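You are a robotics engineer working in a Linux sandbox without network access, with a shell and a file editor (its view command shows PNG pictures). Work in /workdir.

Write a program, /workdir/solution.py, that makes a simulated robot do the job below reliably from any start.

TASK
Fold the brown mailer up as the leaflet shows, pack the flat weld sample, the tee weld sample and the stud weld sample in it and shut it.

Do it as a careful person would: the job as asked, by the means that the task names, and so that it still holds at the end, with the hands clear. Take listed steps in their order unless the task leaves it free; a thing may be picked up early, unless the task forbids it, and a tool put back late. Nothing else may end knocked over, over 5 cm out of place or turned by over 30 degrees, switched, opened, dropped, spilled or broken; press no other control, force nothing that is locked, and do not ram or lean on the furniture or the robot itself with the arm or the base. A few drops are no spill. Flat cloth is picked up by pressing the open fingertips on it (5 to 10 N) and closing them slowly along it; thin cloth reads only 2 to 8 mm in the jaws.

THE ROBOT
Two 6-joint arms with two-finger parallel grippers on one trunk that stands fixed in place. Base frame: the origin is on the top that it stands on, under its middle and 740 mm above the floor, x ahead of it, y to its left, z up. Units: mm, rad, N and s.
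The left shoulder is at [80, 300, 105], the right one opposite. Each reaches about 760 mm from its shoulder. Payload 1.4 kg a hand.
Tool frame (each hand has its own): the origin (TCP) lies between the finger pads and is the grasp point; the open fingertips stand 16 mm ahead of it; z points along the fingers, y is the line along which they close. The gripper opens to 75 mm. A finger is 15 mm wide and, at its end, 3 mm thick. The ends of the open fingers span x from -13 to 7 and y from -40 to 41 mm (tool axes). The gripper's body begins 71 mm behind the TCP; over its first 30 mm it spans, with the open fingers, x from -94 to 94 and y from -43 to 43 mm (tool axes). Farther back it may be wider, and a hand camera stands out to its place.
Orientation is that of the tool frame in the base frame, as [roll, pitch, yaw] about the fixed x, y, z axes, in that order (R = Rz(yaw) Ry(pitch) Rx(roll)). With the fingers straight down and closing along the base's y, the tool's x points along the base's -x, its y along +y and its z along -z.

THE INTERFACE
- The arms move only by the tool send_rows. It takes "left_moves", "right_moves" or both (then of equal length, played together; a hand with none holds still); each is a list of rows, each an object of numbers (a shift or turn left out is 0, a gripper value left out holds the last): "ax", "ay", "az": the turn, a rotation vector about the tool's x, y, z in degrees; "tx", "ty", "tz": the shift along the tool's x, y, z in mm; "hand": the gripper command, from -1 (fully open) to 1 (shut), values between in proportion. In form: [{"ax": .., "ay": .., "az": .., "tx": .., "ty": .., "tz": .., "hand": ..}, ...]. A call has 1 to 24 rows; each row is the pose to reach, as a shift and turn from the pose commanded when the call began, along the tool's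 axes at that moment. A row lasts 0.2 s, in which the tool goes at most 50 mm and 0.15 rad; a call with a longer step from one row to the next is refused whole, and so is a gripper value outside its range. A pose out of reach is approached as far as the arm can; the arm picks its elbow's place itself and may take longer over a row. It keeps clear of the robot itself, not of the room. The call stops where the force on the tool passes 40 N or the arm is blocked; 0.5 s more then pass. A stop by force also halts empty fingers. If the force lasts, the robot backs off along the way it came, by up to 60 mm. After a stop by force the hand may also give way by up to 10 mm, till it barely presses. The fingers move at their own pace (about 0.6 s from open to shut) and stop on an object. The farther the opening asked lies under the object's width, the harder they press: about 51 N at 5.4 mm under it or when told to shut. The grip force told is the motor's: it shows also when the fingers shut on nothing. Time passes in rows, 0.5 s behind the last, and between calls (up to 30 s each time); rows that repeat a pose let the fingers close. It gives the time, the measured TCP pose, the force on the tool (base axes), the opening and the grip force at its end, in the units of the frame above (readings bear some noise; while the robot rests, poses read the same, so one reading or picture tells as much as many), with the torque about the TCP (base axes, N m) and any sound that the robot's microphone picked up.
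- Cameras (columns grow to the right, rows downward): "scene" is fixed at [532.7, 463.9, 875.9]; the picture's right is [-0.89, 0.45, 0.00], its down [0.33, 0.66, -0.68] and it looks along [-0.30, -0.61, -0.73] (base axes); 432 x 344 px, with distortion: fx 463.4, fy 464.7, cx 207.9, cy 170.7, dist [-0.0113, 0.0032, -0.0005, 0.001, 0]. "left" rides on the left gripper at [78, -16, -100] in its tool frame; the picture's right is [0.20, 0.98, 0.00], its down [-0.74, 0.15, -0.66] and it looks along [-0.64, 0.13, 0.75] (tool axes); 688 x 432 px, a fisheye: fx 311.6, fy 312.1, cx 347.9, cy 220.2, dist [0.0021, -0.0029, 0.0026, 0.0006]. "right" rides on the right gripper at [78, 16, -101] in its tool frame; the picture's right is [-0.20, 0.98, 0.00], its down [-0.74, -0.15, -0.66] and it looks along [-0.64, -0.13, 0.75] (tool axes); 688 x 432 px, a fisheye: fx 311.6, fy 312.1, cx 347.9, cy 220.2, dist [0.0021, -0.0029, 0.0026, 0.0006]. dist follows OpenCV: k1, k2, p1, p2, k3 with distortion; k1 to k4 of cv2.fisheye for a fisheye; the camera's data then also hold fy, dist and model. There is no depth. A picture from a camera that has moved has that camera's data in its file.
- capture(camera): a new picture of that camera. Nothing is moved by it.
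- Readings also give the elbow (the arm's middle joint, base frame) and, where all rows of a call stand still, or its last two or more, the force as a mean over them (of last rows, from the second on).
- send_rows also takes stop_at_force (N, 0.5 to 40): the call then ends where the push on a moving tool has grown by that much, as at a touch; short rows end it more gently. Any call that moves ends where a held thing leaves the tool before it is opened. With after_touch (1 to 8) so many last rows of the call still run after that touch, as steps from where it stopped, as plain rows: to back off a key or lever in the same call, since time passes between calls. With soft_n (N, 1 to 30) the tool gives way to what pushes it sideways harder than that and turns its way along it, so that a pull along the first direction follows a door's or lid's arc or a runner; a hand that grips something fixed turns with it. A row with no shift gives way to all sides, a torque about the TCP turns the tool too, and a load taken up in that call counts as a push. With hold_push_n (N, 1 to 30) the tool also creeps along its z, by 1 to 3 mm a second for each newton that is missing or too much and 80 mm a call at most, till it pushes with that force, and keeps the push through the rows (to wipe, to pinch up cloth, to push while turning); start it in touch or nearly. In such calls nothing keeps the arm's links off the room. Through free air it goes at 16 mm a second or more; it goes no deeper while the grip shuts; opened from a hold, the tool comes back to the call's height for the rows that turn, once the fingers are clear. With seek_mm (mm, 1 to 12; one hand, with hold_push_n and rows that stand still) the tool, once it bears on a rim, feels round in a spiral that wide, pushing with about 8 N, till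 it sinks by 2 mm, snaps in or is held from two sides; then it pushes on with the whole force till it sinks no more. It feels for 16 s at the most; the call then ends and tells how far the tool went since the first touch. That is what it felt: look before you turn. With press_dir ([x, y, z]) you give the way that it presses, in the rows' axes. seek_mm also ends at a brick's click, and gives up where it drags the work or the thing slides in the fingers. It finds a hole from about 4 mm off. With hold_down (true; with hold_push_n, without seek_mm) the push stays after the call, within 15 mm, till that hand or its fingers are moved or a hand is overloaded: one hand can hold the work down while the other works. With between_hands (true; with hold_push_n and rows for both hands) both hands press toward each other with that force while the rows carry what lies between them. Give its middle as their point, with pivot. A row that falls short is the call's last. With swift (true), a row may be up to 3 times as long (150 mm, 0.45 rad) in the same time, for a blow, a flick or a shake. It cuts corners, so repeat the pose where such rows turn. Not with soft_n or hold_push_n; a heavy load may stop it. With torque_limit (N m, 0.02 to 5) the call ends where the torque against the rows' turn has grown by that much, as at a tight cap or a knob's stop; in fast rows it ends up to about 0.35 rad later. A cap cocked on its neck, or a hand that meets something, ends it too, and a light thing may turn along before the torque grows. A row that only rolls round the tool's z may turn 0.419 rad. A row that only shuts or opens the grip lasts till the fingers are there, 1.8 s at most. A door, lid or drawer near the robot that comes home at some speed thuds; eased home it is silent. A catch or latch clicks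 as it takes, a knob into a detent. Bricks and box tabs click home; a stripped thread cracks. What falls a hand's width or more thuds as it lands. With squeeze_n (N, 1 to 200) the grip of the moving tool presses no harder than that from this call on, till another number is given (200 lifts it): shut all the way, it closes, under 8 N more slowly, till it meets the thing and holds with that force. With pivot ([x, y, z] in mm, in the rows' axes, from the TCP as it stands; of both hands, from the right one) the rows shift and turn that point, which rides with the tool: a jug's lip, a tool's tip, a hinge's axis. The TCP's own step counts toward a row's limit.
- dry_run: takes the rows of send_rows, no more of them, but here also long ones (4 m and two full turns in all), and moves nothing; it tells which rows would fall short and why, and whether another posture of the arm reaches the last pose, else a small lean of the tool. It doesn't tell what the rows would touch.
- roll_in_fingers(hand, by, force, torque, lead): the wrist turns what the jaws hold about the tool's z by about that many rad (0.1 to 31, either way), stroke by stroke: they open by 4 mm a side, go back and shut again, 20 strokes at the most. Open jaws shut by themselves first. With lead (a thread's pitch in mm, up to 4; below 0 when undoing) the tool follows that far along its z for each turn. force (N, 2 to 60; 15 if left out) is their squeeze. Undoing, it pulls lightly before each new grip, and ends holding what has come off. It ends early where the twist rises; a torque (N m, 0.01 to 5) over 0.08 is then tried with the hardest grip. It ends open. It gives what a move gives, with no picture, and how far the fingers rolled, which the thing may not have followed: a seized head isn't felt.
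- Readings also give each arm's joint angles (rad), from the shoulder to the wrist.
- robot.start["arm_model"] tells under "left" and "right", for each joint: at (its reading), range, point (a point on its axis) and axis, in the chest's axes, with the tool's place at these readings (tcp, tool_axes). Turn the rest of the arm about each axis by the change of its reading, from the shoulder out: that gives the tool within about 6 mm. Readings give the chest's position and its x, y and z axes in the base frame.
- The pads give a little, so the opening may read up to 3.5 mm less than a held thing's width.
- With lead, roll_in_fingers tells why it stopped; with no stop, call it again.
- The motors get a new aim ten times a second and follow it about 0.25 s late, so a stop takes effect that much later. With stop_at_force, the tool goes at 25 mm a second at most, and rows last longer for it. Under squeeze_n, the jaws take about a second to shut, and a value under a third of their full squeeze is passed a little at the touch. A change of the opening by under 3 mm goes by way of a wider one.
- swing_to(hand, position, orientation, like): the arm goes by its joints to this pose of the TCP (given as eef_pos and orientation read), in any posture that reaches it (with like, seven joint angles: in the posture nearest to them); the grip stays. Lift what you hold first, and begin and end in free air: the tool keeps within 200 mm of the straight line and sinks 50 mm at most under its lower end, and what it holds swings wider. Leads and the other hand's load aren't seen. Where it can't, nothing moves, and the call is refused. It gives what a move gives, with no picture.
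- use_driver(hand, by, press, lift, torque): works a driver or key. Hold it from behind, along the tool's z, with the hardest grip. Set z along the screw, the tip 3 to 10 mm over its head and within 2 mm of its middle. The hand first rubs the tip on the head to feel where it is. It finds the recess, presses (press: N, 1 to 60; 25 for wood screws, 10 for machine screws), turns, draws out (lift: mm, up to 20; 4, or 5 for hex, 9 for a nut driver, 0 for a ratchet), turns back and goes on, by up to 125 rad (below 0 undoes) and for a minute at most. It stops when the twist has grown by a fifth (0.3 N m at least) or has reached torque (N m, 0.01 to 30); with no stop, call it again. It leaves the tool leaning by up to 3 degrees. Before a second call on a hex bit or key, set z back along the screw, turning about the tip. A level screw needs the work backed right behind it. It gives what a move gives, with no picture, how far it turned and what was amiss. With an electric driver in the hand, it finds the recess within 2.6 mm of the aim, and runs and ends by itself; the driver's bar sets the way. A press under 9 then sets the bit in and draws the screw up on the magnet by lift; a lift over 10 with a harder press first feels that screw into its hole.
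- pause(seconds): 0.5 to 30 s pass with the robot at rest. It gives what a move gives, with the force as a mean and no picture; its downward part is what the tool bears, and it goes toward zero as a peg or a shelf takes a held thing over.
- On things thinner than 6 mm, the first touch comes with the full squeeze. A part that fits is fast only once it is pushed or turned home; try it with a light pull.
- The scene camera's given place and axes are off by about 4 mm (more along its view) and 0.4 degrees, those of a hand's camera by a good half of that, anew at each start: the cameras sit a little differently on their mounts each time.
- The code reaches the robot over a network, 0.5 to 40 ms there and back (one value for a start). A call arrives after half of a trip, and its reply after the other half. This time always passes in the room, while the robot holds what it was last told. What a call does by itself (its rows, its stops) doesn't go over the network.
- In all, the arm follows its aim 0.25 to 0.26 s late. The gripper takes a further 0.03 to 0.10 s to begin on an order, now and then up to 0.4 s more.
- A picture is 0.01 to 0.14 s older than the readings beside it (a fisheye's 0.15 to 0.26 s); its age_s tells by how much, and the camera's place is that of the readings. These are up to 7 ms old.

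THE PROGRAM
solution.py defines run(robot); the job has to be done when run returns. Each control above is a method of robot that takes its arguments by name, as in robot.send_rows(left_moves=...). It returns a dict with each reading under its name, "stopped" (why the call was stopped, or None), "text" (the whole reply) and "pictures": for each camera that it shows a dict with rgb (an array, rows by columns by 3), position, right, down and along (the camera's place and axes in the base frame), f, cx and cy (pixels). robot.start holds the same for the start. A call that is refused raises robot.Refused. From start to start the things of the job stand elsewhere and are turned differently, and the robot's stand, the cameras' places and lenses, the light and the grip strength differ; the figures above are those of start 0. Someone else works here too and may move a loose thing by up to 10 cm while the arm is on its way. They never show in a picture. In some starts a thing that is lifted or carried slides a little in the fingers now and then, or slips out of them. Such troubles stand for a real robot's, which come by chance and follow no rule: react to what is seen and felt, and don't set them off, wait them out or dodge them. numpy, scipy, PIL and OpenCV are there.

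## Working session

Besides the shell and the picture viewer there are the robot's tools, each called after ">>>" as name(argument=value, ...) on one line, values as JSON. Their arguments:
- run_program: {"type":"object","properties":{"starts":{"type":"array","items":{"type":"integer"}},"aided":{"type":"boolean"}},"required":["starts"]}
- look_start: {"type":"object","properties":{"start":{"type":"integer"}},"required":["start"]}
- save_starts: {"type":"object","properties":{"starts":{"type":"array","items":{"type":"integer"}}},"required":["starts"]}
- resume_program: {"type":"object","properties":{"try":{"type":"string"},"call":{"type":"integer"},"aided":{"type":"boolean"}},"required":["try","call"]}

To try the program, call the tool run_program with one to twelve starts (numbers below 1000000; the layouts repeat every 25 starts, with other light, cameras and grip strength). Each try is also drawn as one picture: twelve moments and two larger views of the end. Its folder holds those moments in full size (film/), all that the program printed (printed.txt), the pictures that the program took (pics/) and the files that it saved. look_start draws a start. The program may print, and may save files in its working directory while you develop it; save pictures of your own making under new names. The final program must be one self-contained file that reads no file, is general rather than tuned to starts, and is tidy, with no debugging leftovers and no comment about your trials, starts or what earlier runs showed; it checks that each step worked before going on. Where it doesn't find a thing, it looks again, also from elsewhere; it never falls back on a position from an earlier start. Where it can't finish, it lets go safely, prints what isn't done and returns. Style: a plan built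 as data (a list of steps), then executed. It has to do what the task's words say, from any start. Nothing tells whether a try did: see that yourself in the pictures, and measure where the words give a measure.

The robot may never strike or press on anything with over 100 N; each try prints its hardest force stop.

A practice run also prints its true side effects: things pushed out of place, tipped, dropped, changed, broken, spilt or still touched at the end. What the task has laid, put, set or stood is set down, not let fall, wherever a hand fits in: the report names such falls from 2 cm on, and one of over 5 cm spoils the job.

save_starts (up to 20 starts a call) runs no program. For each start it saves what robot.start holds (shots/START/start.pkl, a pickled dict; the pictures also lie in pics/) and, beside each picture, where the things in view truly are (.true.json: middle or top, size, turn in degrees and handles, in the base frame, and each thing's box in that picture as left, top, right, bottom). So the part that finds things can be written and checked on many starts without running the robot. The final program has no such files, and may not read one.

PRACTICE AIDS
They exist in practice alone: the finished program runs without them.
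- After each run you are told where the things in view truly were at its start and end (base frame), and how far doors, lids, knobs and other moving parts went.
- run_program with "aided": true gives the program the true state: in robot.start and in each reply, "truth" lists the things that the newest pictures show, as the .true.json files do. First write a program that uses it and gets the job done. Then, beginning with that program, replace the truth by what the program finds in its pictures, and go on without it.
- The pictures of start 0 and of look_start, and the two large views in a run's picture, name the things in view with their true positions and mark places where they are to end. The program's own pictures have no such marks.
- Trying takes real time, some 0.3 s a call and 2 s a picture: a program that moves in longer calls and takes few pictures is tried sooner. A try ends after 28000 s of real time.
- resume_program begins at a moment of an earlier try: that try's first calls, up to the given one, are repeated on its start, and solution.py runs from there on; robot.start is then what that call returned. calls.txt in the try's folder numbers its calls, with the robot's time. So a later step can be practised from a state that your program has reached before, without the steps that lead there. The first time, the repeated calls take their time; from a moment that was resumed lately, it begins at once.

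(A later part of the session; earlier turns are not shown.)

>>> run_program(starts=[122,102,104,106,107,108,110,111,114,117,118,119], aided=false)

```text
start 122: the program ran to its end; ended at 226 s after 153 calls; force stops 0; side effects: post box on the floor; picture: runs/067_start122/film.png
truly, at the start (base frame, mm): brown mailer middle [252.0, -297.0, 2.0], turned -42.0 degrees; flat weld sample middle [509.0, -535.0, 9.0], turned -126.0 degrees; brown mailer inside top [254.0, -294.0, 3.0], turned -42.0 degrees; tee weld sample middle [657.0, -259.0, 9.0], turned -139.0 degrees; stud weld sample middle [529.0, -352.0, 11.0], turned 116.0 degrees; brown mailer right back ear middle [386.0, -309.0, 2.0], turned to 0.0 degrees (shut 90.0, open 0.0); brown mailer right lid wing middle [434.0, -243.0, 2.0], turned to 0.0 degrees (shut 90.0, open 0.0); brown mailer right outer wall middle [340.0, -377.0, 2.0], turned to -0.0 degrees (shut 90.0, open 0.0); brown mailer right wall top middle [366.0, -399.0, 2.0], turned to -0.0 degrees (shut 90.0, open 0.0); brown mailer back wall middle [307.0, -236.0, 2.0], turned to -0.0 degrees (shut 90.0, open 0.0); brown mailer right inner wall middle [390.0, -421.0, 2.0], turned to -0.0 degrees (shut 90.0, open 0.0); brown mailer lid middle [360.0, -176.0, 2.0], turned to -0.0 degrees (shut 90.0, open 0.0); brown mailer tuck flap middle [411.0, -119.0, 2.0], turned to -0.0 degrees (shut 90.0, open 0.0); brown mailer right front ear middle [278.0, -429.0, 2.0], turned to -0.0 degrees (shut 90.0, open 0.0); brown mailer front wall middle [197.0, -358.0, 2.0], turned to 0.0 degrees (shut 90.0, open 0.0); brown mailer left back ear middle [225.0, -166.0, 2.0], turned to 0.0 degrees (shut 90.0, open 0.0)
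truly, at the end (base frame, mm): flat weld sample middle [509.0, -535.0, 9.0], turned -126.0 degrees; tee weld sample middle [657.0, -259.0, 9.0], turned -139.0 degrees; stud weld sample middle [529.0, -352.0, 11.0], turned 116.0 degrees; mailer leaflet middle [314.0, -219.0, 133.0], turned 21.0 degrees
truly, parts that move: brown mailer right back ear turns from 90 (shut) to 0 (open) degrees: 0 at the start, 0 to 0.2 on the way, 0.1 at the end; brown mailer right lid wing turns from 90 (shut) to 0 (open) degrees: 0 at the start, 0 to 0.1 on the way, 0.1 at the end; brown mailer right outer wall turns from 90 (shut) to 0 (open) degrees: -0 at the start, -0.7 to -0 on the way, -0.6 at the end; brown mailer right wall top turns from 90 (shut) to 0 (open) degrees: -0 at the start, -0 to -0 on the way, -0 at the end; brown mailer back wall turns from 90 (shut) to 0 (open) degrees: -0 at the start, -0.3 to 0.1 on the way, 0.1 at the end; brown mailer right inner wall turns from 90 (shut) to 0 (open) degrees: -0 at the start, -0 to -0 on the way, -0 at the end; brown mailer lid turns from 90 (shut) to 0 (open) degrees: -0 at the start, -0.1 to -0 on the way, -0.1 at the end; brown mailer tuck flap turns from 90 (shut) to 0 (open) degrees: -0 at the start, -0 to -0 on the way, -0 at the end
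Trying to aim the left hand: the left hand's camera doesn't show the mailer.
Trying to aim the left hand: the left hand's camera doesn't show the mailer.
Trying to aim the left hand: the left hand's camera doesn't show the mailer.
Trying to aim the left hand: the left hand's camera doesn't show the mailer.
Not done: aim the left hand; clear the flat sample away; clear the tee sample away; clear the stud sample away; raise the front wall; square the front wall; raise the first side's edge; raise the second side's edge; fold the first back ear; fold the second back ear; fold the first front ear; fold the second front ear; fold the back wall and one side; fold the other side; pack the flat sample; pack the tee sample; pack the stud sample; fold the tuck flap; fold the first wing; fold the second wing; shut the lid; take the hands away.

start 102: the program ran to its end; ended at 1690 s after 959 calls; force stops 1, the hardest at 40 N; side effects: none; picture: runs/067_start102/film.png
truly, at the start (base frame, mm): brown mailer middle [173.0, -106.0, 2.0], turned 110.0 degrees; flat weld sample middle [211.0, 122.0, 9.0], turned 7.0 degrees; brown mailer inside top [169.0, -107.0, 3.0], turned 110.0 degrees; tee weld sample middle [225.0, 212.0, 9.0], turned -174.0 degrees; stud weld sample middle [87.0, 85.0, 13.0], turned 52.0 degrees; brown mailer left inner wall middle [236.0, -281.0, 2.0], turned to -0.0 degrees (shut 90.0, open 0.0); brown mailer left front ear middle [285.0, -179.0, 2.0], turned to -0.0 degrees (shut 90.0, open 0.0); brown mailer left wall top middle [225.0, -250.0, 2.0], turned to -0.0 degrees (shut 90.0, open 0.0); brown mailer left outer wall middle [213.0, -218.0, 2.0], turned to -0.0 degrees (shut 90.0, open 0.0); brown mailer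 front wall middle [249.0, -78.0, 2.0], turned to -0.0 degrees (shut 90.0, open 0.0); brown mailer left back ear middle [134.0, -235.0, 2.0], turned to 0.0 degrees (shut 90.0, open 0.0); brown mailer back wall middle [95.0, -134.0, 2.0], turned to 0.0 degrees (shut 90.0, open 0.0); brown mailer left lid wing middle [54.0, -255.0, 2.0], turned to 0.0 degrees (shut 90.0, open 0.0); brown mailer lid middle [20.0, -162.0, 2.0], turned to -0.0 degrees (shut 90.0, open 0.0); brown mailer right back ear middle [60.0, -33.0, 2.0], turned to 0.0 degrees (shut 90.0, open 0.0)
truly, at the end (base frame, mm): brown mailer middle [241.0, -2.0, 1.0], turned -73.0 degrees; flat weld sample middle [261.0, 17.0, 12.0], turned -73.0 degrees; brown mailer inside top [245.0, -1.0, 3.0], turned -73.0 degrees; tee weld sample middle [235.0, -43.0, 12.0], turned -163.0 degrees; stud weld sample middle [219.0, 14.0, 13.0], turned -74.0 degrees; brown mailer right wall top middle [266.0, -84.0, 62.0], turned to 91.1 degrees (shut 90.0, open 0.0); brown mailer right outer wall middle [266.0, -87.0, 32.0], turned to 89.5 degrees (shut 90.0, open 0.0); brown mailer right inner wall middle [264.0, -80.0, 33.0], turned to 88.2 degrees (shut 90.0, open 0.0); brown mailer left back ear middle [244.0, 88.0, 31.0], turned to 89.4 degrees (shut 90.0, open 0.0); brown mailer left wall top middle [217.0, 80.0, 62.0], turned to 90.7 degrees (shut 90.0, open 0.0); brown mailer left outer wall middle [216.0, 83.0, 32.0], turned to 89.5 degrees (shut 90.0, open 0.0); brown mailer left lid wing middle [222.0, 72.0, 38.0], turned to 91.2 degrees (shut 90.0, open 0.0); brown mailer left inner wall middle [218.0, 76.0, 33.0], turned to 88.7 degrees (shut 90.0, open 0.0); brown mailer back wall middle [291.0, 13.0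, 32.0], turned to 89.7 degrees (shut 90.0, open 0.0); brown mailer lid middle [243.0, -1.0, 60.0], turned to 93.0 degrees (shut 90.0, open 0.0); brown mailer tuck flap middle [195.0, -16.0, 31.0], turned to 86.4 degrees (shut 90.0, open 0.0)
truly, parts that move: brown mailer left inner wall turns from 90 (shut) to 0 (open) degrees: -0 at the start, -0.1 to 108.9 on the way, 88.7 at the end; brown mailer left front ear turns from 90 (shut) to 0 (open) degrees: -0 at the start, -27.8 to 152.7 on the way, 89.4 at the end; brown mailer left wall top turns from 90 (shut) to 0 (open) degrees: -0 at the start, -1.9 to 94.8 on the way, 90.7 at the end; brown mailer left outer wall turns from 90 (shut) to 0 (open) degrees: -0 at the start, -6.8 to 90.9 on the way, 89.5 at the end; brown mailer front wall turns from 90 (shut) to 0 (open) degrees: -0 at the start, -0 to 148.3 on the way, 89 at the end; brown mailer left back ear turns from 90 (shut) to 0 (open) degrees: 0 at the start, 0 to 150.6 on the way, 89.4 at the end; brown mailer back wall turns from 90 (shut) to 0 (open) degrees: 0 at the start, -0.4 to 91.3 on the way, 89.7 at the end; brown mailer left lid wing turns from 90 (shut) to 0 (open) degrees: 0 at the start, 0 to 156.5 on the way, 91.2 at the end
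The mailer is folded, packed and shut.

start 104: the program ran to its end; ended at 1538 s after 883 calls; force stops 0; side effects: none; picture: runs/067_start104/film.png
truly, at the start (base frame, mm): brown mailer middle [256.0, -234.0, 2.0], turned 125.0 degrees; flat weld sample middle [335.0, 131.0, 9.0], turned -151.0 degrees; brown mailer inside top [253.0, -237.0, 3.0], turned 125.0 degrees; tee weld sample middle [156.0, 86.0, 9.0], turned 74.0 degrees; stud weld sample middle [115.0, -10.0, 11.0], turned -178.0 degrees; brown mailer left front ear middle [383.0, -277.0, 2.0], turned to -0.0 degrees (shut 90.0, open 0.0); brown mailer left outer wall middle [324.0, -332.0, 2.0], turned to -0.0 degrees (shut 90.0, open 0.0); brown mailer left wall top middle [343.0, -360.0, 2.0], turned to -0.0 degrees (shut 90.0, open 0.0); brown mailer left inner wall middle [361.0, -387.0, 2.0], turned to -0.0 degrees (shut 90.0, open 0.0); brown mailer front wall middle [323.0, -188.0, 2.0], turned to 0.0 degrees (shut 90.0, open 0.0); brown mailer left back ear middle [251.0, -369.0, 2.0], turned to 0.0 degrees (shut 90.0, open 0.0); brown mailer back wall middle [188.0, -281.0, 2.0], turned to -0.0 degrees (shut 90.0, open 0.0); brown mailer right front ear middle [261.0, -100.0, 2.0], turned to -0.0 degrees (shut 90.0, open 0.0); brown mailer left lid wing middle [179.0, -408.0, 2.0], turned to 0.0 degrees (shut 90.0, open 0.0); brown mailer right outer wall middle [188.0, -136.0, 2.0], turned to -0.0 degrees (shut 90.0, open 0.0); brown mailer lid middle [122.0, -327.0, 2.0], turned to -0.0 degrees (shut 90.0, open 0.0)
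truly, at the end (base frame, mm): brown mailer middle [242.0, 1.0, 1.0], turned -72.0 degrees; flat weld sample middle [262.0, 22.0, 12.0], turned 107.0 degrees; brown mailer inside top [245.0, 2.0, 3.0], turned -72.0 degrees; tee weld sample middle [215.0, 35.0, 12.0], turned 18.0 degrees; stud weld sample middle [233.0, -24.0, 13.0], turned -72.0 degrees; brown mailer right wall top middle [268.0, -81.0, 62.0], turned to 91.0 degrees (shut 90.0, open 0.0); brown mailer right outer wall middle [269.0, -84.0, 32.0], turned to 89.5 degrees (shut 90.0, open 0.0); brown mailer left back ear middle [243.0, 90.0, 31.0], turned to 89.4 degrees (shut 90.0, open 0.0); brown mailer left wall top middle [216.0, 82.0, 62.0], turned to 91.3 degrees (shut 90.0, open 0.0); brown mailer right inner wall middle [266.0, -77.0, 33.0], turned to 88.3 degrees (shut 90.0, open 0.0); brown mailer left outer wall middle [215.0, 85.0, 32.0], turned to 89.5 degrees (shut 90.0, open 0.0); brown mailer left inner wall middle [217.0, 78.0, 33.0], turned to 88.0 degrees (shut 90.0, open 0.0); brown mailer left lid wing middle [221.0, 74.0, 39.0], turned to 92.6 degrees (shut 90.0, open 0.0); brown mailer left front ear middle [188.0, 73.0, 31.0], turned to 89.4 degrees (shut 90.0, open 0.0); brown mailer back wall middle [291.0, 16.0, 32.0], turned to 89.6 degrees (shut 90.0, open 0.0); brown mailer lid middle [243.0, 1.0, 61.0], turned to 92.2 degrees (shut 90.0, open 0.0)
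truly, parts that move: brown mailer left front ear turns from 90 (shut) to 0 (open) degrees: -0 at the start, -24.8 to 153 on the way, 89.4 at the end; brown mailer left outer wall turns from 90 (shut) to 0 (open) degrees: -0 at the start, -0.4 to 90.5 on the way, 89.5 at the end; brown mailer left wall top turns from 90 (shut) to 0 (open) degrees: -0 at the start, -2.3 to 94.8 on the way, 91.3 at the end; brown mailer left inner wall turns from 90 (shut) to 0 (open) degrees: -0 at the start, -0.1 to 103.7 on the way, 88 at the end; brown mailer front wall turns from 90 (shut) to 0 (open) degrees: 0 at the start, 0 to 147 on the way, 89.8 at the end; brown mailer left back ear turns from 90 (shut) to 0 (open) degrees: 0 at the start, 0 to 150.5 on the way, 89.4 at the end; brown mailer back wall turns from 90 (shut) to 0 (open) degrees: -0 at the start, -0.1 to 91.3 on the way, 89.6 at the end; brown mailer right front ear turns from 90 (shut) to 0 (open) degrees: -0 at the start, -24.8 to 153 on the way, 89.4 at the end
The mailer is folded, packed and shut.

start 106: the program ran to its end; ended at 1612 s after 923 calls; force stops 1, the hardest at 40 N; side effects: none; picture: runs/067_start106/film.png
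truly, at the start (base frame, mm): brown mailer middle [192.0, 105.0, 2.0], turned 65.0 degrees; flat weld sample middle [175.0, 482.0, 9.0], turned -148.0 degrees; brown mailer inside top [188.0, 107.0, 3.0], turned 65.0 degrees; tee weld sample middle [56.0, 541.0, 9.0], turned 172.0 degrees; stud weld sample middle [185.0, 382.0, 11.0], turned 3.0 degrees; brown mailer right inner wall middle [271.0, 273.0, 2.0], turned to -0.0 degrees (shut 90.0, open 0.0); brown mailer right wall top middle [257.0, 243.0, 2.0], turned to -0.0 degrees (shut 90.0, open 0.0); brown mailer right front ear middle [310.0, 168.0, 2.0], turned to -0.0 degrees (shut 90.0, open 0.0); brown mailer right outer wall middle [242.0, 213.0, 2.0], turned to -0.0 degrees (shut 90.0, open 0.0); brown mailer right back ear middle [164.0, 236.0, 2.0], turned to 0.0 degrees (shut 90.0, open 0.0); brown mailer front wall middle [266.0, 70.0, 2.0], turned to 0.0 degrees (shut 90.0, open 0.0); brown mailer right lid wing middle [87.0, 264.0, 2.0], turned to 0.0 degrees (shut 90.0, open 0.0); brown mailer back wall middle [117.0, 140.0, 2.0], turned to -0.0 degrees (shut 90.0, open 0.0); brown mailer left front ear middle [219.0, -27.0, 2.0], turned to -0.0 degrees (shut 90.0, open 0.0); brown mailer left inner wall middle [113.0, -63.0, 2.0], turned to -0.0 degrees (shut 90.0, open 0.0); brown mailer lid middle [45.0, 174.0, 2.0], turned to -0.0 degrees (shut 90.0, open 0.0)
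truly, at the end (base frame, mm): brown mailer middle [239.0, -2.0, 1.0], turned -76.0 degrees; flat weld sample middle [265.0, 15.0, 12.0], turned 104.0 degrees; brown mailer inside top [243.0, -1.0, 3.0], turned -76.0 degrees; tee weld sample middle [215.0, 29.0, 12.0], turned 14.0 degrees; stud weld sample middle [228.0, -28.0, 13.0], turned -76.0 degrees; brown mailer right wall top middle [259.0, -84.0, 62.0], turned to 90.1 degrees (shut 90.0, open 0.0); brown mailer left back ear middle [247.0, 88.0, 31.0], turned to 89.4 degrees (shut 90.0, open 0.0); brown mailer right outer wall middle [260.0, -88.0, 32.0], turned to 89.5 degrees (shut 90.0, open 0.0); brown mailer left wall top middle [218.0, 81.0, 62.0], turned to 90.0 degrees (shut 90.0, open 0.0); brown mailer right inner wall middle [259.0, -81.0, 33.0], turned to 89.2 degrees (shut 90.0, open 0.0); brown mailer right lid wing middle [259.0, -75.0, 40.0], turned to 92.4 degrees (shut 90.0, open 0.0); brown mailer left outer wall middle [217.0, 84.0, 32.0], turned to 89.5 degrees (shut 90.0, open 0.0); brown mailer left inner wall middle [219.0, 77.0, 33.0], turned to 89.4 degrees (shut 90.0, open 0.0); brown mailer left lid wing middle [223.0, 72.0, 40.0], turned to 94.8 degrees (shut 90.0, open 0.0); brown mailer back wall middle [289.0, 11.0, 32.0], turned to 89.6 degrees (shut 90.0, open 0.0); brown mailer lid middle [241.0, -1.0, 62.0], turned to 90.7 degrees (shut 90.0, open 0.0)
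truly, parts that move: brown mailer right inner wall turns from 90 (shut) to 0 (open) degrees: -0 at the start, -0.1 to 108.9 on the way, 89.2 at the end; brown mailer right wall top turns from 90 (shut) to 0 (open) degrees: -0 at the start, -2.1 to 92.9 on the way, 90.1 at the end; brown mailer right front ear turns from 90 (shut) to 0 (open) degrees: -0 at the start, -22.9 to 152 on the way, 89.4 at the end; brown mailer right outer wall turns from 90 (shut) to 0 (open) degrees: -0 at the start, -0.2 to 90.7 on the way, 89.5 at the end; brown mailer right back ear turns from 90 (shut) to 0 (open) degrees: 0 at the start, 0 to 150.9 on the way, 89.4 at the end; brown mailer front wall turns from 90 (shut) to 0 (open) degrees: 0 at the start, 0 to 146.4 on the way, 89 at the end; brown mailer right lid wing turns from 90 (shut) to 0 (open) degrees: 0 at the start, 0 to 155.3 on the way, 92.4 at the end; brown mailer back wall turns from 90 (shut) to 0 (open) degrees: -0 at the start, -0.6 to 91.3 on the way, 89.6 at the end
Trying to clear the stud sample away: the stud sample isn't in the left hand.
The mailer is folded, packed and shut.

start 107: the program ran to its end; ended at 2075 s after 1132 calls; force stops 0; side effects: none; picture: runs/067_start107/film.png
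truly, at the start (base frame, mm): brown mailer middle [179.0, 184.0, 2.0], turned 84.0 degrees; flat weld sample middle [72.0, 652.0, 9.0], turned 50.0 degrees; brown mailer inside top [175.0, 185.0, 3.0], turned 84.0 degrees; tee weld sample middle [169.0, 505.0, 9.0], turned -8.0 degrees; stud weld sample middle [65.0, 526.0, 11.0], turned 175.0 degrees; brown mailer right front ear middle [271.0, 282.0, 2.0], turned to -0.0 degrees (shut 90.0, open 0.0); brown mailer front wall middle [260.0, 175.0, 2.0], turned to 0.0 degrees (shut 90.0, open 0.0); brown mailer right outer wall middle [192.0, 303.0, 2.0], turned to -0.0 degrees (shut 90.0, open 0.0); brown mailer right wall top middle [195.0, 336.0, 2.0], turned to -0.0 degrees (shut 90.0, open 0.0); brown mailer right inner wall middle [199.0, 369.0, 2.0], turned to -0.0 degrees (shut 90.0, open 0.0); brown mailer left front ear middle [247.0, 69.0, 2.0], turned to -0.0 degrees (shut 90.0, open 0.0); brown mailer right back ear middle [110.0, 300.0, 2.0], turned to 0.0 degrees (shut 90.0, open 0.0); brown mailer back wall middle [97.0, 193.0, 2.0], turned to -0.0 degrees (shut 90.0, open 0.0); brown mailer left outer wall middle [166.0, 66.0, 2.0], turned to -0.0 degrees (shut 90.0, open 0.0); brown mailer left wall top middle [162.0, 32.0, 2.0], turned to -0.0 degrees (shut 90.0, open 0.0); brown mailer right lid wing middle [28.0, 301.0, 2.0], turned to 0.0 degrees (shut 90.0, open 0.0)
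truly, at the end (base frame, mm): brown mailer middle [238.0, -4.0, 1.0], turned -76.0 degrees; flat weld sample middle [263.0, 9.0, 12.0], turned -76.0 degrees; brown mailer inside top [242.0, -4.0, 3.0], turned -76.0 degrees; tee weld sample middle [213.0, 30.0, 12.0], turned -166.0 degrees; stud weld sample middle [228.0, -29.0, 13.0], turned -76.0 degrees; brown mailer right wall top middle [258.0, -87.0, 62.0], turned to 89.8 degrees (shut 90.0, open 0.0); brown mailer right outer wall middle [259.0, -90.0, 32.0], turned to 89.5 degrees (shut 90.0, open 0.0); brown mailer right inner wall middle [257.0, -84.0, 33.0], turned to 89.5 degrees (shut 90.0, open 0.0); brown mailer right lid wing middle [256.0, -78.0, 41.0], turned to 92.2 degrees (shut 90.0, open 0.0); brown mailer left back ear middle [245.0, 85.0, 30.0], turned to 89.5 degrees (shut 90.0, open 0.0); brown mailer left wall top middle [217.0, 78.0, 62.0], turned to 89.5 degrees (shut 90.0, open 0.0); brown mailer left outer wall middle [217.0, 81.0, 32.0], turned to 89.5 degrees (shut 90.0, open 0.0); brown mailer left inner wall middle [218.0, 75.0, 33.0], turned to 89.9 degrees (shut 90.0, open 0.0); brown mailer left lid wing middle [219.0, 69.0, 41.0], turned to 93.4 degrees (shut 90.0, open 0.0); brown mailer back wall middle [287.0, 8.0, 32.0], turned to 91.1 degrees (shut 90.0, open 0.0); brown mailer lid middle [238.0, -4.0, 64.0], turned to 87.5 degrees (shut 90.0, open 0.0)
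truly, parts that move: brown mailer right front ear turns from 90 (shut) to 0 (open) degrees: -0 at the start, -27.8 to 152.5 on the way, 89.4 at the end; brown mailer front wall turns from 90 (shut) to 0 (open) degrees: 0 at the start, 0 to 148.4 on the way, 89.1 at the end; brown mailer right outer wall turns from 90 (shut) to 0 (open) degrees: -0 at the start, -0.2 to 90.8 on the way, 89.5 at the end; brown mailer right wall top turns from 90 (shut) to 0 (open) degrees: -0 at the start, -3.2 to 92.6 on the way, 89.8 at the end; brown mailer right inner wall turns from 90 (shut) to 0 (open) degrees: -0 at the start, -0.1 to 109.8 on the way, 89.5 at the end; brown mailer left front ear turns from 90 (shut) to 0 (open) degrees: -0 at the start, -27.8 to 152.4 on the way, 89.4 at the end; brown mailer right back ear turns from 90 (shut) to 0 (open) degrees: 0 at the start, 0 to 150.5 on the way, 89.4 at the end; brown mailer back wall turns from 90 (shut) to 0 (open) degrees: -0 at the start, -1.3 to 91.3 on the way, 91.1 at the end
Trying to clear the flat sample away: the flat sample isn't to be seen.
Trying to pack the flat sample: the flat sample isn't to be seen.
Trying to pack the flat sample: the flat sample isn't to be seen.
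The mailer is folded, packed and shut.

start 108: the program ran to its end; ended at 1958 s after 926 calls; force stops 0; side effects: none; picture: runs/067_start108/film.png
truly, at the start (base frame, mm): brown mailer middle [158.0, -103.0, 2.0], turned 103.0 degrees; flat weld sample middle [208.0, 213.0, 9.0], turned 12.0 degrees; brown mailer inside top [154.0, -104.0, 3.0], turned 103.0 degrees; tee weld sample middle [271.0, 70.0, 9.0], turned -25.0 degrees; brown mailer left front ear middle [261.0, -189.0, 2.0], turned to -0.0 degrees (shut 90.0, open 0.0); brown mailer left inner wall middle [201.0, -284.0, 2.0], turned to -0.0 degrees (shut 90.0, open 0.0); brown mailer left wall top middle [193.0, -252.0, 2.0], turned to -0.0 degrees (shut 90.0, open 0.0); brown mailer left outer wall middle [186.0, -219.0, 2.0], turned to -0.0 degrees (shut 90.0, open 0.0); brown mailer front wall middle [237.0, -84.0, 2.0], turned to -0.0 degrees (shut 90.0, open 0.0); brown mailer left back ear middle [104.0, -226.0, 2.0], turned to 0.0 degrees (shut 90.0, open 0.0); brown mailer right front ear middle [211.0, 20.0, 2.0], turned to -0.0 degrees (shut 90.0, open 0.0); brown mailer right inner wall middle [115.0, 78.0, 2.0], turned to -0.0 degrees (shut 90.0, open 0.0); brown mailer back wall middle [78.0, -122.0, 2.0], turned to -0.0 degrees (shut 90.0, open 0.0); brown mailer right wall top middle [122.0, 46.0, 2.0], turned to -0.0 degrees (shut 90.0, open 0.0); brown mailer left lid wing middle [23.0, -237.0, 2.0], turned to 0.0 degrees (shut 90.0, open 0.0); brown mailer right outer wall middle [130.0, 13.0, 2.0], turned to -0.0 degrees (shut 90.0, open 0.0)
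truly, at the end (base frame, mm): brown mailer middle [273.0, 2.0, 2.0], turned -88.0 degrees; brown mailer inside top [277.0, 2.0, 3.0], turned -88.0 degrees; tee weld sample middle [261.0, 441.0, 9.0], turned 125.0 degrees; stud weld sample middle [145.0, 447.0, 11.0], turned -28.0 degrees; brown mailer left lid wing middle [332.0, 103.0, 112.0], turned to 0.5 degrees (shut 90.0, open 0.0); brown mailer right lid wing middle [337.0, -96.0, 112.0], turned to 1.0 degrees (shut 90.0, open 0.0); brown mailer left wall top middle [270.0, 87.0, 62.0], turned to 92.6 degrees (shut 90.0, open 0.0); brown mailer right wall top middle [275.0, -83.0, 62.0], turned to 93.3 degrees (shut 90.0, open 0.0); brown mailer left outer wall middle [270.0, 90.0, 32.0], turned to 89.5 degrees (shut 90.0, open 0.0); brown mailer right outer wall middle [275.0, -87.0, 32.0], turned to 89.5 degrees (shut 90.0, open 0.0); brown mailer right back ear middle [307.0, -82.0, 33.0], turned to 89.4 degrees (shut 90.0, open 0.0); brown mailer right inner wall middle [275.0, -79.0, 32.0], turned to 86.0 degrees (shut 90.0, open 0.0); brown mailer tuck flap middle [342.0, 4.0, 188.0], turned to 0.0 degrees (shut 90.0, open 0.0); brown mailer lid middle [335.0, 4.0, 112.0], turned to -0.0 degrees (shut 90.0, open 0.0); brown mailer back wall middle [327.0, 3.0, 32.0], turned to 84.5 degrees (shut 90.0, open 0.0); brown mailer front wall middle [220.0, 1.0, 32.0], turned to 88.5 degrees (shut 90.0, open 0.0)
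truly, parts that move: brown mailer left front ear turns from 90 (shut) to 0 (open) degrees: -0 at the start, -27.6 to 152.5 on the way, 89.4 at the end; brown mailer left inner wall turns from 90 (shut) to 0 (open) degrees: -0 at the start, -0.1 to 102.4 on the way, 86.7 at the end; brown mailer left wall top turns from 90 (shut) to 0 (open) degrees: -0 at the start, -3.1 to 94.6 on the way, 92.6 at the end; brown mailer left outer wall turns from 90 (shut) to 0 (open) degrees: -0 at the start, -5.3 to 90.5 on the way, 89.5 at the end; brown mailer front wall turns from 90 (shut) to 0 (open) degrees: -0 at the start, -0 to 148 on the way, 88.5 at the end; brown mailer left back ear turns from 90 (shut) to 0 (open) degrees: 0 at the start, 0 to 150.9 on the way, 89.4 at the end; brown mailer right front ear turns from 90 (shut) to 0 (open) degrees: -0 at the start, -27.6 to 151.9 on the way, 89.4 at the end; brown mailer right inner wall turns from 90 (shut) to 0 (open) degrees: -0 at the start, -0 to 110 on the way, 86 at the end
Trying to clear the flat sample away: the flat sample isn't in the left hand.
Trying to pack the flat sample: there is no free place for the flat sample.
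Trying to pack the flat sample: there is no free place for the flat sample.
Trying to pack the flat sample: there is no free place for the flat sample.
Not done: pack the flat sample; pack the tee sample; pack the stud sample; fold the tuck flap; fold the first wing; fold the second wing; shut the lid; take the hands away.

start 110: the program ran to its end; ended at 1492 s after 840 calls; force stops 0; side effects: none; picture: runs/067_start110/film.png
truly, at the start (base frame, mm): brown mailer middle [239.0, -282.0, 2.0], turned 84.0 degrees; flat weld sample middle [291.0, 41.0, 9.0], turned -13.0 degrees; brown mailer inside top [235.0, -281.0, 3.0], turned 84.0 degrees; tee weld sample middle [172.0, 223.0, 9.0], turned 66.0 degrees; stud weld sample middle [117.0, -31.0, 11.0], turned -82.0 degrees; brown mailer front wall middle [320.0, -290.0, 2.0], turned to 0.0 degrees (shut 90.0, open 0.0); brown mailer right front ear middle [330.0, -183.0, 2.0], turned to -0.0 degrees (shut 90.0, open 0.0); brown mailer left front ear middle [308.0, -397.0, 2.0], turned to -0.0 degrees (shut 90.0, open 0.0); brown mailer right outer wall middle [252.0, -163.0, 2.0], turned to -0.0 degrees (shut 90.0, open 0.0); brown mailer left outer wall middle [227.0, -400.0, 2.0], turned to -0.0 degrees (shut 90.0, open 0.0); brown mailer right wall top middle [255.0, -130.0, 2.0], turned to -0.0 degrees (shut 90.0, open 0.0); brown mailer left wall top middle [223.0, -434.0, 2.0], turned to -0.0 degrees (shut 90.0, open 0.0); brown mailer back wall middle [157.0, -273.0, 2.0], turned to -0.0 degrees (shut 90.0, open 0.0); brown mailer right inner wall middle [259.0, -97.0, 2.0], turned to -0.0 degrees (shut 90.0, open 0.0); brown mailer left inner wall middle [220.0,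 -467.0, 2.0], turned to -0.0 degrees (shut 90.0, open 0.0); brown mailer right back ear middle [170.0, -166.0, 2.0], turned to 0.0 degrees (shut 90.0, open 0.0)
truly, at the end (base frame, mm): brown mailer middle [243.0, -3.0, 1.0], turned -73.0 degrees; flat weld sample middle [272.0, -8.0, 12.0], turned 109.0 degrees; brown mailer inside top [247.0, -2.0, 3.0], turned -73.0 degrees; tee weld sample middle [215.0, 32.0, 12.0], turned -163.0 degrees; stud weld sample middle [236.0, -32.0, 13.0], turned 107.0 degrees; brown mailer right wall top middle [269.0, -85.0, 63.0], turned to 89.4 degrees (shut 90.0, open 0.0); brown mailer right outer wall middle [270.0, -88.0, 32.0], turned to 89.5 degrees (shut 90.0, open 0.0); brown mailer right inner wall middle [267.0, -81.0, 33.0], turned to 90.0 degrees (shut 90.0, open 0.0); brown mailer left back ear middle [247.0, 87.0, 31.0], turned to 89.4 degrees (shut 90.0, open 0.0); brown mailer left wall top middle [218.0, 78.0, 63.0], turned to 88.9 degrees (shut 90.0, open 0.0); brown mailer left outer wall middle [217.0, 81.0, 32.0], turned to 89.5 degrees (shut 90.0, open 0.0); brown mailer left lid wing middle [224.0, 70.0, 39.0], turned to 92.7 degrees (shut 90.0, open 0.0); brown mailer back wall middle [293.0, 12.0, 32.0], turned to 88.4 degrees (shut 90.0, open 0.0); brown mailer lid middle [246.0, -2.0, 61.0], turned to 92.7 degrees (shut 90.0, open 0.0); brown mailer tuck flap middle [198.0, -17.0, 33.0], turned to 86.5 degrees (shut 90.0, open 0.0); brown mailer front wall middle [193.0, -19.0, 32.0], turned to 88.6 degrees (shut 90.0, open 0.0)
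truly, parts that move: brown mailer front wall turns from 90 (shut) to 0 (open) degrees: 0 at the start, 0 to 139.1 on the way, 88.6 at the end; brown mailer right front ear turns from 90 (shut) to 0 (open) degrees: -0 at the start, -6.2 to 152.8 on the way, 89.4 at the end; brown mailer left front ear turns from 90 (shut) to 0 (open) degrees: -0 at the start, -6.2 to 152 on the way, 89.4 at the end; brown mailer right outer wall turns from 90 (shut) to 0 (open) degrees: -0 at the start, -0.2 to 92.2 on the way, 89.5 at the end; brown mailer left outer wall turns from 90 (shut) to 0 (open) degrees: -0 at the start, -0.2 to 90.8 on the way, 89.5 at the end; brown mailer right wall top turns from 90 (shut) to 0 (open) degrees: -0 at the start, -2.8 to 91.2 on the way, 89.4 at the end; brown mailer left wall top turns from 90 (shut) to 0 (open) degrees: -0 at the start, -3.1 to 91 on the way, 88.9 at the end; brown mailer back wall turns from 90 (shut) to 0 (open) degrees: -0 at the start, -0.2 to 91.3 on the way, 88.4 at the end
The mailer is folded, packed and shut.

start 111: the program ran to its end; ended at 1637 s after 951 calls; force stops 0; side effects: none; picture: runs/067_start111/film.png
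truly, at the start (base frame, mm): brown mailer middle [199.0, -210.0, 2.0], turned 92.0 degrees; flat weld sample middle [139.0, 166.0, 9.0], turned -70.0 degrees; brown mailer inside top [195.0, -210.0, 3.0], turned 92.0 degrees; tee weld sample middle [262.0, 158.0, 9.0], turned 128.0 degrees; stud weld sample middle [-3.0, 146.0, 11.0], turned -93.0 degrees; brown mailer left front ear middle [284.0, -314.0, 2.0], turned to -0.0 degrees (shut 90.0, open 0.0); brown mailer front wall middle [281.0, -207.0, 2.0], turned to 0.0 degrees (shut 90.0, open 0.0); brown mailer left outer wall middle [204.0, -329.0, 2.0], turned to -0.0 degrees (shut 90.0, open 0.0); brown mailer left wall top middle [206.0, -363.0, 2.0], turned to -0.0 degrees (shut 90.0, open 0.0); brown mailer left inner wall middle [207.0, -396.0, 2.0], turned to -0.0 degrees (shut 90.0, open 0.0); brown mailer right front ear middle [275.0, -99.0, 2.0], turned to -0.0 degrees (shut 90.0, open 0.0); brown mailer left back ear middle [123.0, -321.0, 2.0], turned to 0.0 degrees (shut 90.0, open 0.0); brown mailer right outer wall middle [194.0, -91.0, 2.0], turned to -0.0 degrees (shut 90.0, open 0.0); brown mailer back wall middle [117.0, -214.0, 2.0], turned to -0.0 degrees (shut 90.0, open 0.0); brown mailer left lid wing middle [41.0, -316.0, 2.0], turned to 0.0 degrees (shut 90.0, open 0.0); brown mailer lid middle [37.0, -217.0, 2.0], turned to -0.0 degrees (shut 90.0, open 0.0)
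truly, at the end (base frame, mm): brown mailer middle [244.0, 0.0, 1.0], turned -73.0 degrees; flat weld sample middle [267.0, 16.0, 12.0], turned -70.0 degrees; brown mailer inside top [248.0, 1.0, 3.0], turned -73.0 degrees; tee weld sample middle [217.0, 30.0, 12.0], turned 17.0 degrees; stud weld sample middle [233.0, -24.0, 13.0], turned -75.0 degrees; brown mailer right wall top middle [269.0, -82.0, 62.0], turned to 90.7 degrees (shut 90.0, open 0.0); brown mailer right outer wall middle [270.0, -85.0, 32.0], turned to 89.5 degrees (shut 90.0, open 0.0); brown mailer left back ear middle [247.0, 90.0, 30.0], turned to 89.4 degrees (shut 90.0, open 0.0); brown mailer right inner wall middle [268.0, -78.0, 33.0], turned to 88.6 degrees (shut 90.0, open 0.0); brown mailer left wall top middle [219.0, 81.0, 62.0], turned to 90.8 degrees (shut 90.0, open 0.0); brown mailer left outer wall middle [218.0, 85.0, 32.0], turned to 89.5 degrees (shut 90.0, open 0.0); brown mailer left inner wall middle [220.0, 78.0, 33.0], turned to 88.5 degrees (shut 90.0, open 0.0); brown mailer left lid wing middle [224.0, 73.0, 38.0], turned to 93.6 degrees (shut 90.0, open 0.0); brown mailer back wall middle [293.0, 15.0, 32.0], turned to 90.1 degrees (shut 90.0, open 0.0); brown mailer lid middle [246.0, 0.0, 60.0], turned to 92.6 degrees (shut 90.0, open 0.0); brown mailer front wall middle [195.0, -15.0, 32.0], turned to 89.8 degrees (shut 90.0, open 0.0)
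truly, parts that move: brown mailer left front ear turns from 90 (shut) to 0 (open) degrees: -0 at the start, -27.1 to 152.7 on the way, 89.4 at the end; brown mailer front wall turns from 90 (shut) to 0 (open) degrees: 0 at the start, 0 to 147.8 on the way, 89.8 at the end; brown mailer left outer wall turns from 90 (shut) to 0 (open) degrees: -0 at the start, -8.6 to 90.6 on the way, 89.5 at the end; brown mailer left wall top turns from 90 (shut) to 0 (open) degrees: -0 at the start, -1.8 to 94.6 on the way, 90.8 at the end; brown mailer left inner wall turns from 90 (shut) to 0 (open) degrees: -0 at the start, -0.1 to 109.9 on the way, 88.5 at the end; brown mailer right front ear turns from 90 (shut) to 0 (open) degrees: -0 at the start, -27.1 to 152.1 on the way, 89.4 at the end; brown mailer left back ear turns from 90 (shut) to 0 (open) degrees: 0 at the start, 0 to 149.6 on the way, 89.4 at the end; brown mailer right outer wall turns from 90 (shut) to 0 (open) degrees: -0 at the start, -0.2 to 90.7 on the way, 89.5 at the end
The mailer is folded, packed and shut.

start 114: the program ran to its end; ended at 1607 s after 911 calls; force stops 0; side effects: none; picture: runs/067_start114/film.png
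truly, at the start (base frame, mm): brown mailer middle [184.0, -88.0, 2.0], turned 101.0 degrees; flat weld sample middle [311.0, 157.0, 9.0], turned -155.0 degrees; brown mailer inside top [180.0, -89.0, 3.0], turned 101.0 degrees; tee weld sample middle [129.0, 152.0, 9.0], turned 97.0 degrees; stud weld sample middle [178.0, 68.0, 14.0], turned -40.0 degrees; brown mailer left front ear middle [283.0, -179.0, 2.0], turned to -0.0 degrees (shut 90.0, open 0.0); brown mailer left inner wall middle [218.0, -271.0, 2.0], turned to -0.0 degrees (shut 90.0, open 0.0); brown mailer left wall top middle [212.0, -238.0, 2.0], turned to -0.0 degrees (shut 90.0, open 0.0); brown mailer left outer wall middle [206.0, -205.0, 2.0], turned to 0.0 degrees (shut 90.0, open 0.0); brown mailer front wall middle [264.0, -73.0, 2.0], turned to 0.0 degrees (shut 90.0, open 0.0); brown mailer left back ear middle [125.0, -209.0, 2.0], turned to 0.0 degrees (shut 90.0, open 0.0); brown mailer right inner wall middle [149.0, 94.0, 2.0], turned to 0.0 degrees (shut 90.0, open 0.0); brown mailer right wall top middle [155.0, 62.0, 2.0], turned to 0.0 degrees (shut 90.0, open 0.0); brown mailer back wall middle [103.0, -103.0, 2.0], turned to -0.0 degrees (shut 90.0, open 0.0); brown mailer left lid wing middle [43.0, -216.0, 2.0], turned to 0.0 degrees (shut 90.0, open 0.0); brown mailer lid middle [24.0, -118.0, 2.0], turned to -0.0 degrees (shut 90.0, open 0.0)
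truly, at the end (base frame, mm): brown mailer middle [242.0, -5.0, 1.0], turned -73.0 degrees; flat weld sample middle [264.0, 12.0, 12.0], turned -72.0 degrees; brown mailer inside top [245.0, -4.0, 3.0], turned -73.0 degrees; tee weld sample middle [213.0, 382.0, 9.0], turned 19.0 degrees; stud weld sample middle [219.0, 9.0, 13.0], turned 109.0 degrees; brown mailer right wall top middle [267.0, -86.0, 62.0], turned to 90.7 degrees (shut 90.0, open 0.0); brown mailer right outer wall middle [268.0, -89.0, 32.0], turned to 89.5 degrees (shut 90.0, open 0.0); brown mailer right inner wall middle [266.0, -82.0, 33.0], turned to 88.6 degrees (shut 90.0, open 0.0); brown mailer left wall top middle [216.0, 77.0, 62.0], turned to 91.2 degrees (shut 90.0, open 0.0); brown mailer left outer wall middle [215.0, 80.0, 32.0], turned to 89.5 degrees (shut 90.0, open 0.0); brown mailer left lid wing middle [224.0, 69.0, 39.0], turned to 93.4 degrees (shut 90.0, open 0.0); brown mailer left inner wall middle [217.0, 73.0, 33.0], turned to 88.2 degrees (shut 90.0, open 0.0); brown mailer back wall middle [293.0, 11.0, 32.0], turned to 86.7 degrees (shut 90.0, open 0.0); brown mailer lid middle [247.0, -3.0, 61.0], turned to 94.6 degrees (shut 90.0, open 0.0); brown mailer tuck flap middle [197.0, -19.0, 33.0], turned to 84.6 degrees (shut 90.0, open 0.0); brown mailer front wall middle [192.0, -20.0, 32.0], turned to 89.7 degrees (shut 90.0, open 0.0)
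truly, parts that move: brown mailer left front ear turns from 90 (shut) to 0 (open) degrees: -0 at the start, -26.9 to 152.6 on the way, 89.4 at the end; brown mailer left inner wall turns from 90 (shut) to 0 (open) degrees: -0 at the start, -0.1 to 108.7 on the way, 88.2 at the end; brown mailer left wall top turns from 90 (shut) to 0 (open) degrees: -0 at the start, -2 to 94.2 on the way, 91.2 at the end; brown mailer left outer wall turns from 90 (shut) to 0 (open) degrees: 0 at the start, -0.3 to 90.5 on the way, 89.5 at the end; brown mailer front wall turns from 90 (shut) to 0 (open) degrees: 0 at the start, 0 to 147.7 on the way, 89.7 at the end; brown mailer left back ear turns from 90 (shut) to 0 (open) degrees: 0 at the start, 0 to 150.4 on the way, 89.4 at the end; brown mailer right inner wall turns from 90 (shut) to 0 (open) degrees: 0 at the start, 0 to 109.8 on the way, 88.6 at the end; brown mailer right wall top turns from 90 (shut) to 0 (open) degrees: 0 at the start, -2.2 to 92.5 on the way, 90.7 at the end
Trying to pack the tee sample: the tee sample isn't in the left hand.
Trying to pack the stud sample: the stud sample isn't in the left hand.
The mailer is folded, packed and shut.

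start 117: the program ran to its end; ended at 1915 s after 1085 calls; force stops 0; side effects: none; picture: runs/067_start117/film.png
truly, at the start (base frame, mm): brown mailer middle [256.0, -336.0, 2.0], turned 120.0 degrees; flat weld sample middle [315.0, -97.0, 9.0], turned -74.0 degrees; brown mailer inside top [253.0, -338.0, 3.0], turned 120.0 degrees; tee weld sample middle [296.0, 118.0, 9.0], turned 104.0 degrees; stud weld sample middle [235.0, 6.0, 11.0], turned -33.0 degrees; brown mailer front wall middle [327.0, -295.0, 2.0], turned to 0.0 degrees (shut 90.0, open 0.0); brown mailer left front ear middle [380.0, -389.0, 2.0], turned to -0.0 degrees (shut 90.0, open 0.0); brown mailer right front ear middle [272.0, -203.0, 2.0], turned to -0.0 degrees (shut 90.0, open 0.0); brown mailer left outer wall middle [316.0, -439.0, 2.0], turned to -0.0 degrees (shut 90.0, open 0.0); brown mailer left wall top middle [333.0, -468.0, 2.0], turned to -0.0 degrees (shut 90.0, open 0.0); brown mailer left inner wall middle [349.0, -497.0, 2.0], turned to -0.0 degrees (shut 90.0, open 0.0); brown mailer right outer wall middle [196.0, -233.0, 2.0], turned to -0.0 degrees (shut 90.0, open 0.0); brown mailer back wall middle [185.0, -377.0, 2.0], turned to -0.0 degrees (shut 90.0, open 0.0); brown mailer left back ear middle [240.0, -469.0, 2.0], turned to 0.0 degrees (shut 90.0, open 0.0); brown mailer right wall top middle [179.0, -204.0, 2.0], turned to -0.0 degrees (shut 90.0, open 0.0); brown mailer right inner wall middle [163.0, -175.0, 2.0], turned to -0.0 degrees (shut 90.0, open 0.0)
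truly, at the end (base frame, mm): brown mailer middle [242.0, -4.0, 1.0], turned -75.0 degrees; flat weld sample middle [272.0, -9.0, 12.0], turned 104.0 degrees; brown mailer inside top [246.0, -3.0, 3.0], turned -75.0 degrees; tee weld sample middle [214.0, 33.0, 12.0], turned -166.0 degrees; stud weld sample middle [232.0, -29.0, 13.0], turned 104.0 degrees; brown mailer right wall top middle [264.0, -87.0, 62.0], turned to 90.0 degrees (shut 90.0, open 0.0); brown mailer right outer wall middle [264.0, -90.0, 32.0], turned to 89.5 degrees (shut 90.0, open 0.0); brown mailer right inner wall middle [263.0, -83.0, 33.0], turned to 89.3 degrees (shut 90.0, open 0.0); brown mailer left back ear middle [249.0, 86.0, 31.0], turned to 89.4 degrees (shut 90.0, open 0.0); brown mailer left wall top middle [220.0, 78.0, 62.0], turned to 90.1 degrees (shut 90.0, open 0.0); brown mailer left outer wall middle [219.0, 81.0, 32.0], turned to 89.5 degrees (shut 90.0, open 0.0); brown mailer left lid wing middle [226.0, 70.0, 41.0], turned to 94.1 degrees (shut 90.0, open 0.0); brown mailer left inner wall middle [221.0, 74.0, 33.0], turned to 89.3 degrees (shut 90.0, open 0.0); brown mailer back wall middle [293.0, 9.0, 32.0], turned to 87.8 degrees (shut 90.0, open 0.0); brown mailer lid middle [246.0, -3.0, 63.0], turned to 91.7 degrees (shut 90.0, open 0.0); brown mailer tuck flap middle [196.0, -16.0, 36.0], turned to 87.1 degrees (shut 90.0, open 0.0)
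truly, parts that move: brown mailer front wall turns from 90 (shut) to 0 (open) degrees: 0 at the start, 0 to 148.2 on the way, 86.1 at the end; brown mailer left front ear turns from 90 (shut) to 0 (open) degrees: -0 at the start, -27.8 to 152.7 on the way, 89.4 at the end; brown mailer right front ear turns from 90 (shut) to 0 (open) degrees: -0 at the start, -27.8 to 152 on the way, 89.4 at the end; brown mailer left outer wall turns from 90 (shut) to 0 (open) degrees: -0 at the start, -0.9 to 90.5 on the way, 89.5 at the end; brown mailer left wall top turns from 90 (shut) to 0 (open) degrees: -0 at the start, -2.4 to 93.9 on the way, 90.1 at the end; brown mailer left inner wall turns from 90 (shut) to 0 (open) degrees: -0 at the start, -0 to 109.4 on the way, 89.3 at the end; brown mailer right outer wall turns from 90 (shut) to 0 (open) degrees: -0 at the start, -2 to 90.9 on the way, 89.5 at the end; brown mailer back wall turns from 90 (shut) to 0 (open) degrees: -0 at the start, -0.2 to 91.3 on the way, 87.8 at the end
Trying to clear the tee sample away: the tee sample isn't in the left hand.
Trying to clear the stud sample away: the stud sample isn't in the right hand.
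Trying to pack the tee sample: neither arm has room for this step.
The mailer is folded, packed and shut.

start 118: the program ran to its end; ended at 1598 s after 917 calls; force stops 0; side effects: none; picture: runs/067_start118/film.png
truly, at the start (base frame, mm): brown mailer middle [186.0, -169.0, 2.0], turned 51.0 degrees; flat weld sample middle [223.0, 51.0, 9.0], turned 174.0 degrees; brown mailer inside top [183.0, -167.0, 3.0], turned 51.0 degrees; tee weld sample middle [369.0, -94.0, 9.0], turned -97.0 degrees; stud weld sample middle [336.0, 87.0, 11.0], turned 54.0 degrees; brown mailer front wall middle [249.0, -220.0, 2.0], turned to 0.0 degrees (shut 90.0, open 0.0); brown mailer right front ear middle [316.0, -136.0, 2.0], turned to -0.0 degrees (shut 90.0, open 0.0); brown mailer left front ear middle [181.0, -303.0, 2.0], turned to -0.0 degrees (shut 90.0, open 0.0); brown mailer right outer wall middle [260.0, -76.0, 2.0], turned to -0.0 degrees (shut 90.0, open 0.0); brown mailer right wall top middle [282.0, -50.0, 2.0], turned to -0.0 degrees (shut 90.0, open 0.0); brown mailer right inner wall middle [302.0, -24.0, 2.0], turned to -0.0 degrees (shut 90.0, open 0.0); brown mailer left outer wall middle [111.0, -262.0, 2.0], turned to -0.0 degrees (shut 90.0, open 0.0); brown mailer left wall top middle [90.0, -288.0, 2.0], turned to -0.0 degrees (shut 90.0, open 0.0); brown mailer back wall middle [122.0, -118.0, 2.0], turned to -0.0 degrees (shut 90.0, open 0.0); brown mailer left inner wall middle [69.0, -314.0, 2.0], turned to -0.0 degrees (shut 90.0, open 0.0); brown mailer right back ear middle [190.0, -35.0, 2.0], turned to 0.0 degrees (shut 90.0, open 0.0)
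truly, at the end (base frame, mm): brown mailer middle [240.0, -2.0, 1.0], turned -72.0 degrees; flat weld sample middle [262.0, 16.0, 12.0], turned 108.0 degrees; brown mailer inside top [244.0, -1.0, 3.0], turned -72.0 degrees; tee weld sample middle [212.0, 30.0, 12.0], turned 18.0 degrees; stud weld sample middle [232.0, -28.0, 13.0], turned 107.0 degrees; brown mailer right wall top middle [267.0, -83.0, 62.0], turned to 90.3 degrees (shut 90.0, open 0.0); brown mailer right outer wall middle [268.0, -86.0, 32.0], turned to 89.5 degrees (shut 90.0, open 0.0); brown mailer right inner wall middle [265.0, -79.0, 33.0], turned to 89.0 degrees (shut 90.0, open 0.0); brown mailer left back ear middle [242.0, 88.0, 31.0], turned to 89.4 degrees (shut 90.0, open 0.0); brown mailer right lid wing middle [266.0, -73.0, 38.0], turned to 92.9 degrees (shut 90.0, open 0.0); brown mailer left wall top middle [214.0, 79.0, 62.0], turned to 90.4 degrees (shut 90.0, open 0.0); brown mailer left outer wall middle [213.0, 82.0, 32.0], turned to 89.5 degrees (shut 90.0, open 0.0); brown mailer left inner wall middle [215.0, 76.0, 33.0], turned to 89.0 degrees (shut 90.0, open 0.0); brown mailer left lid wing middle [220.0, 71.0, 38.0], turned to 93.2 degrees (shut 90.0, open 0.0); brown mailer back wall middle [289.0, 14.0, 32.0], turned to 89.9 degrees (shut 90.0, open 0.0); brown mailer lid middle [242.0, -1.0, 60.0], turned to 92.5 degrees (shut 90.0, open 0.0)
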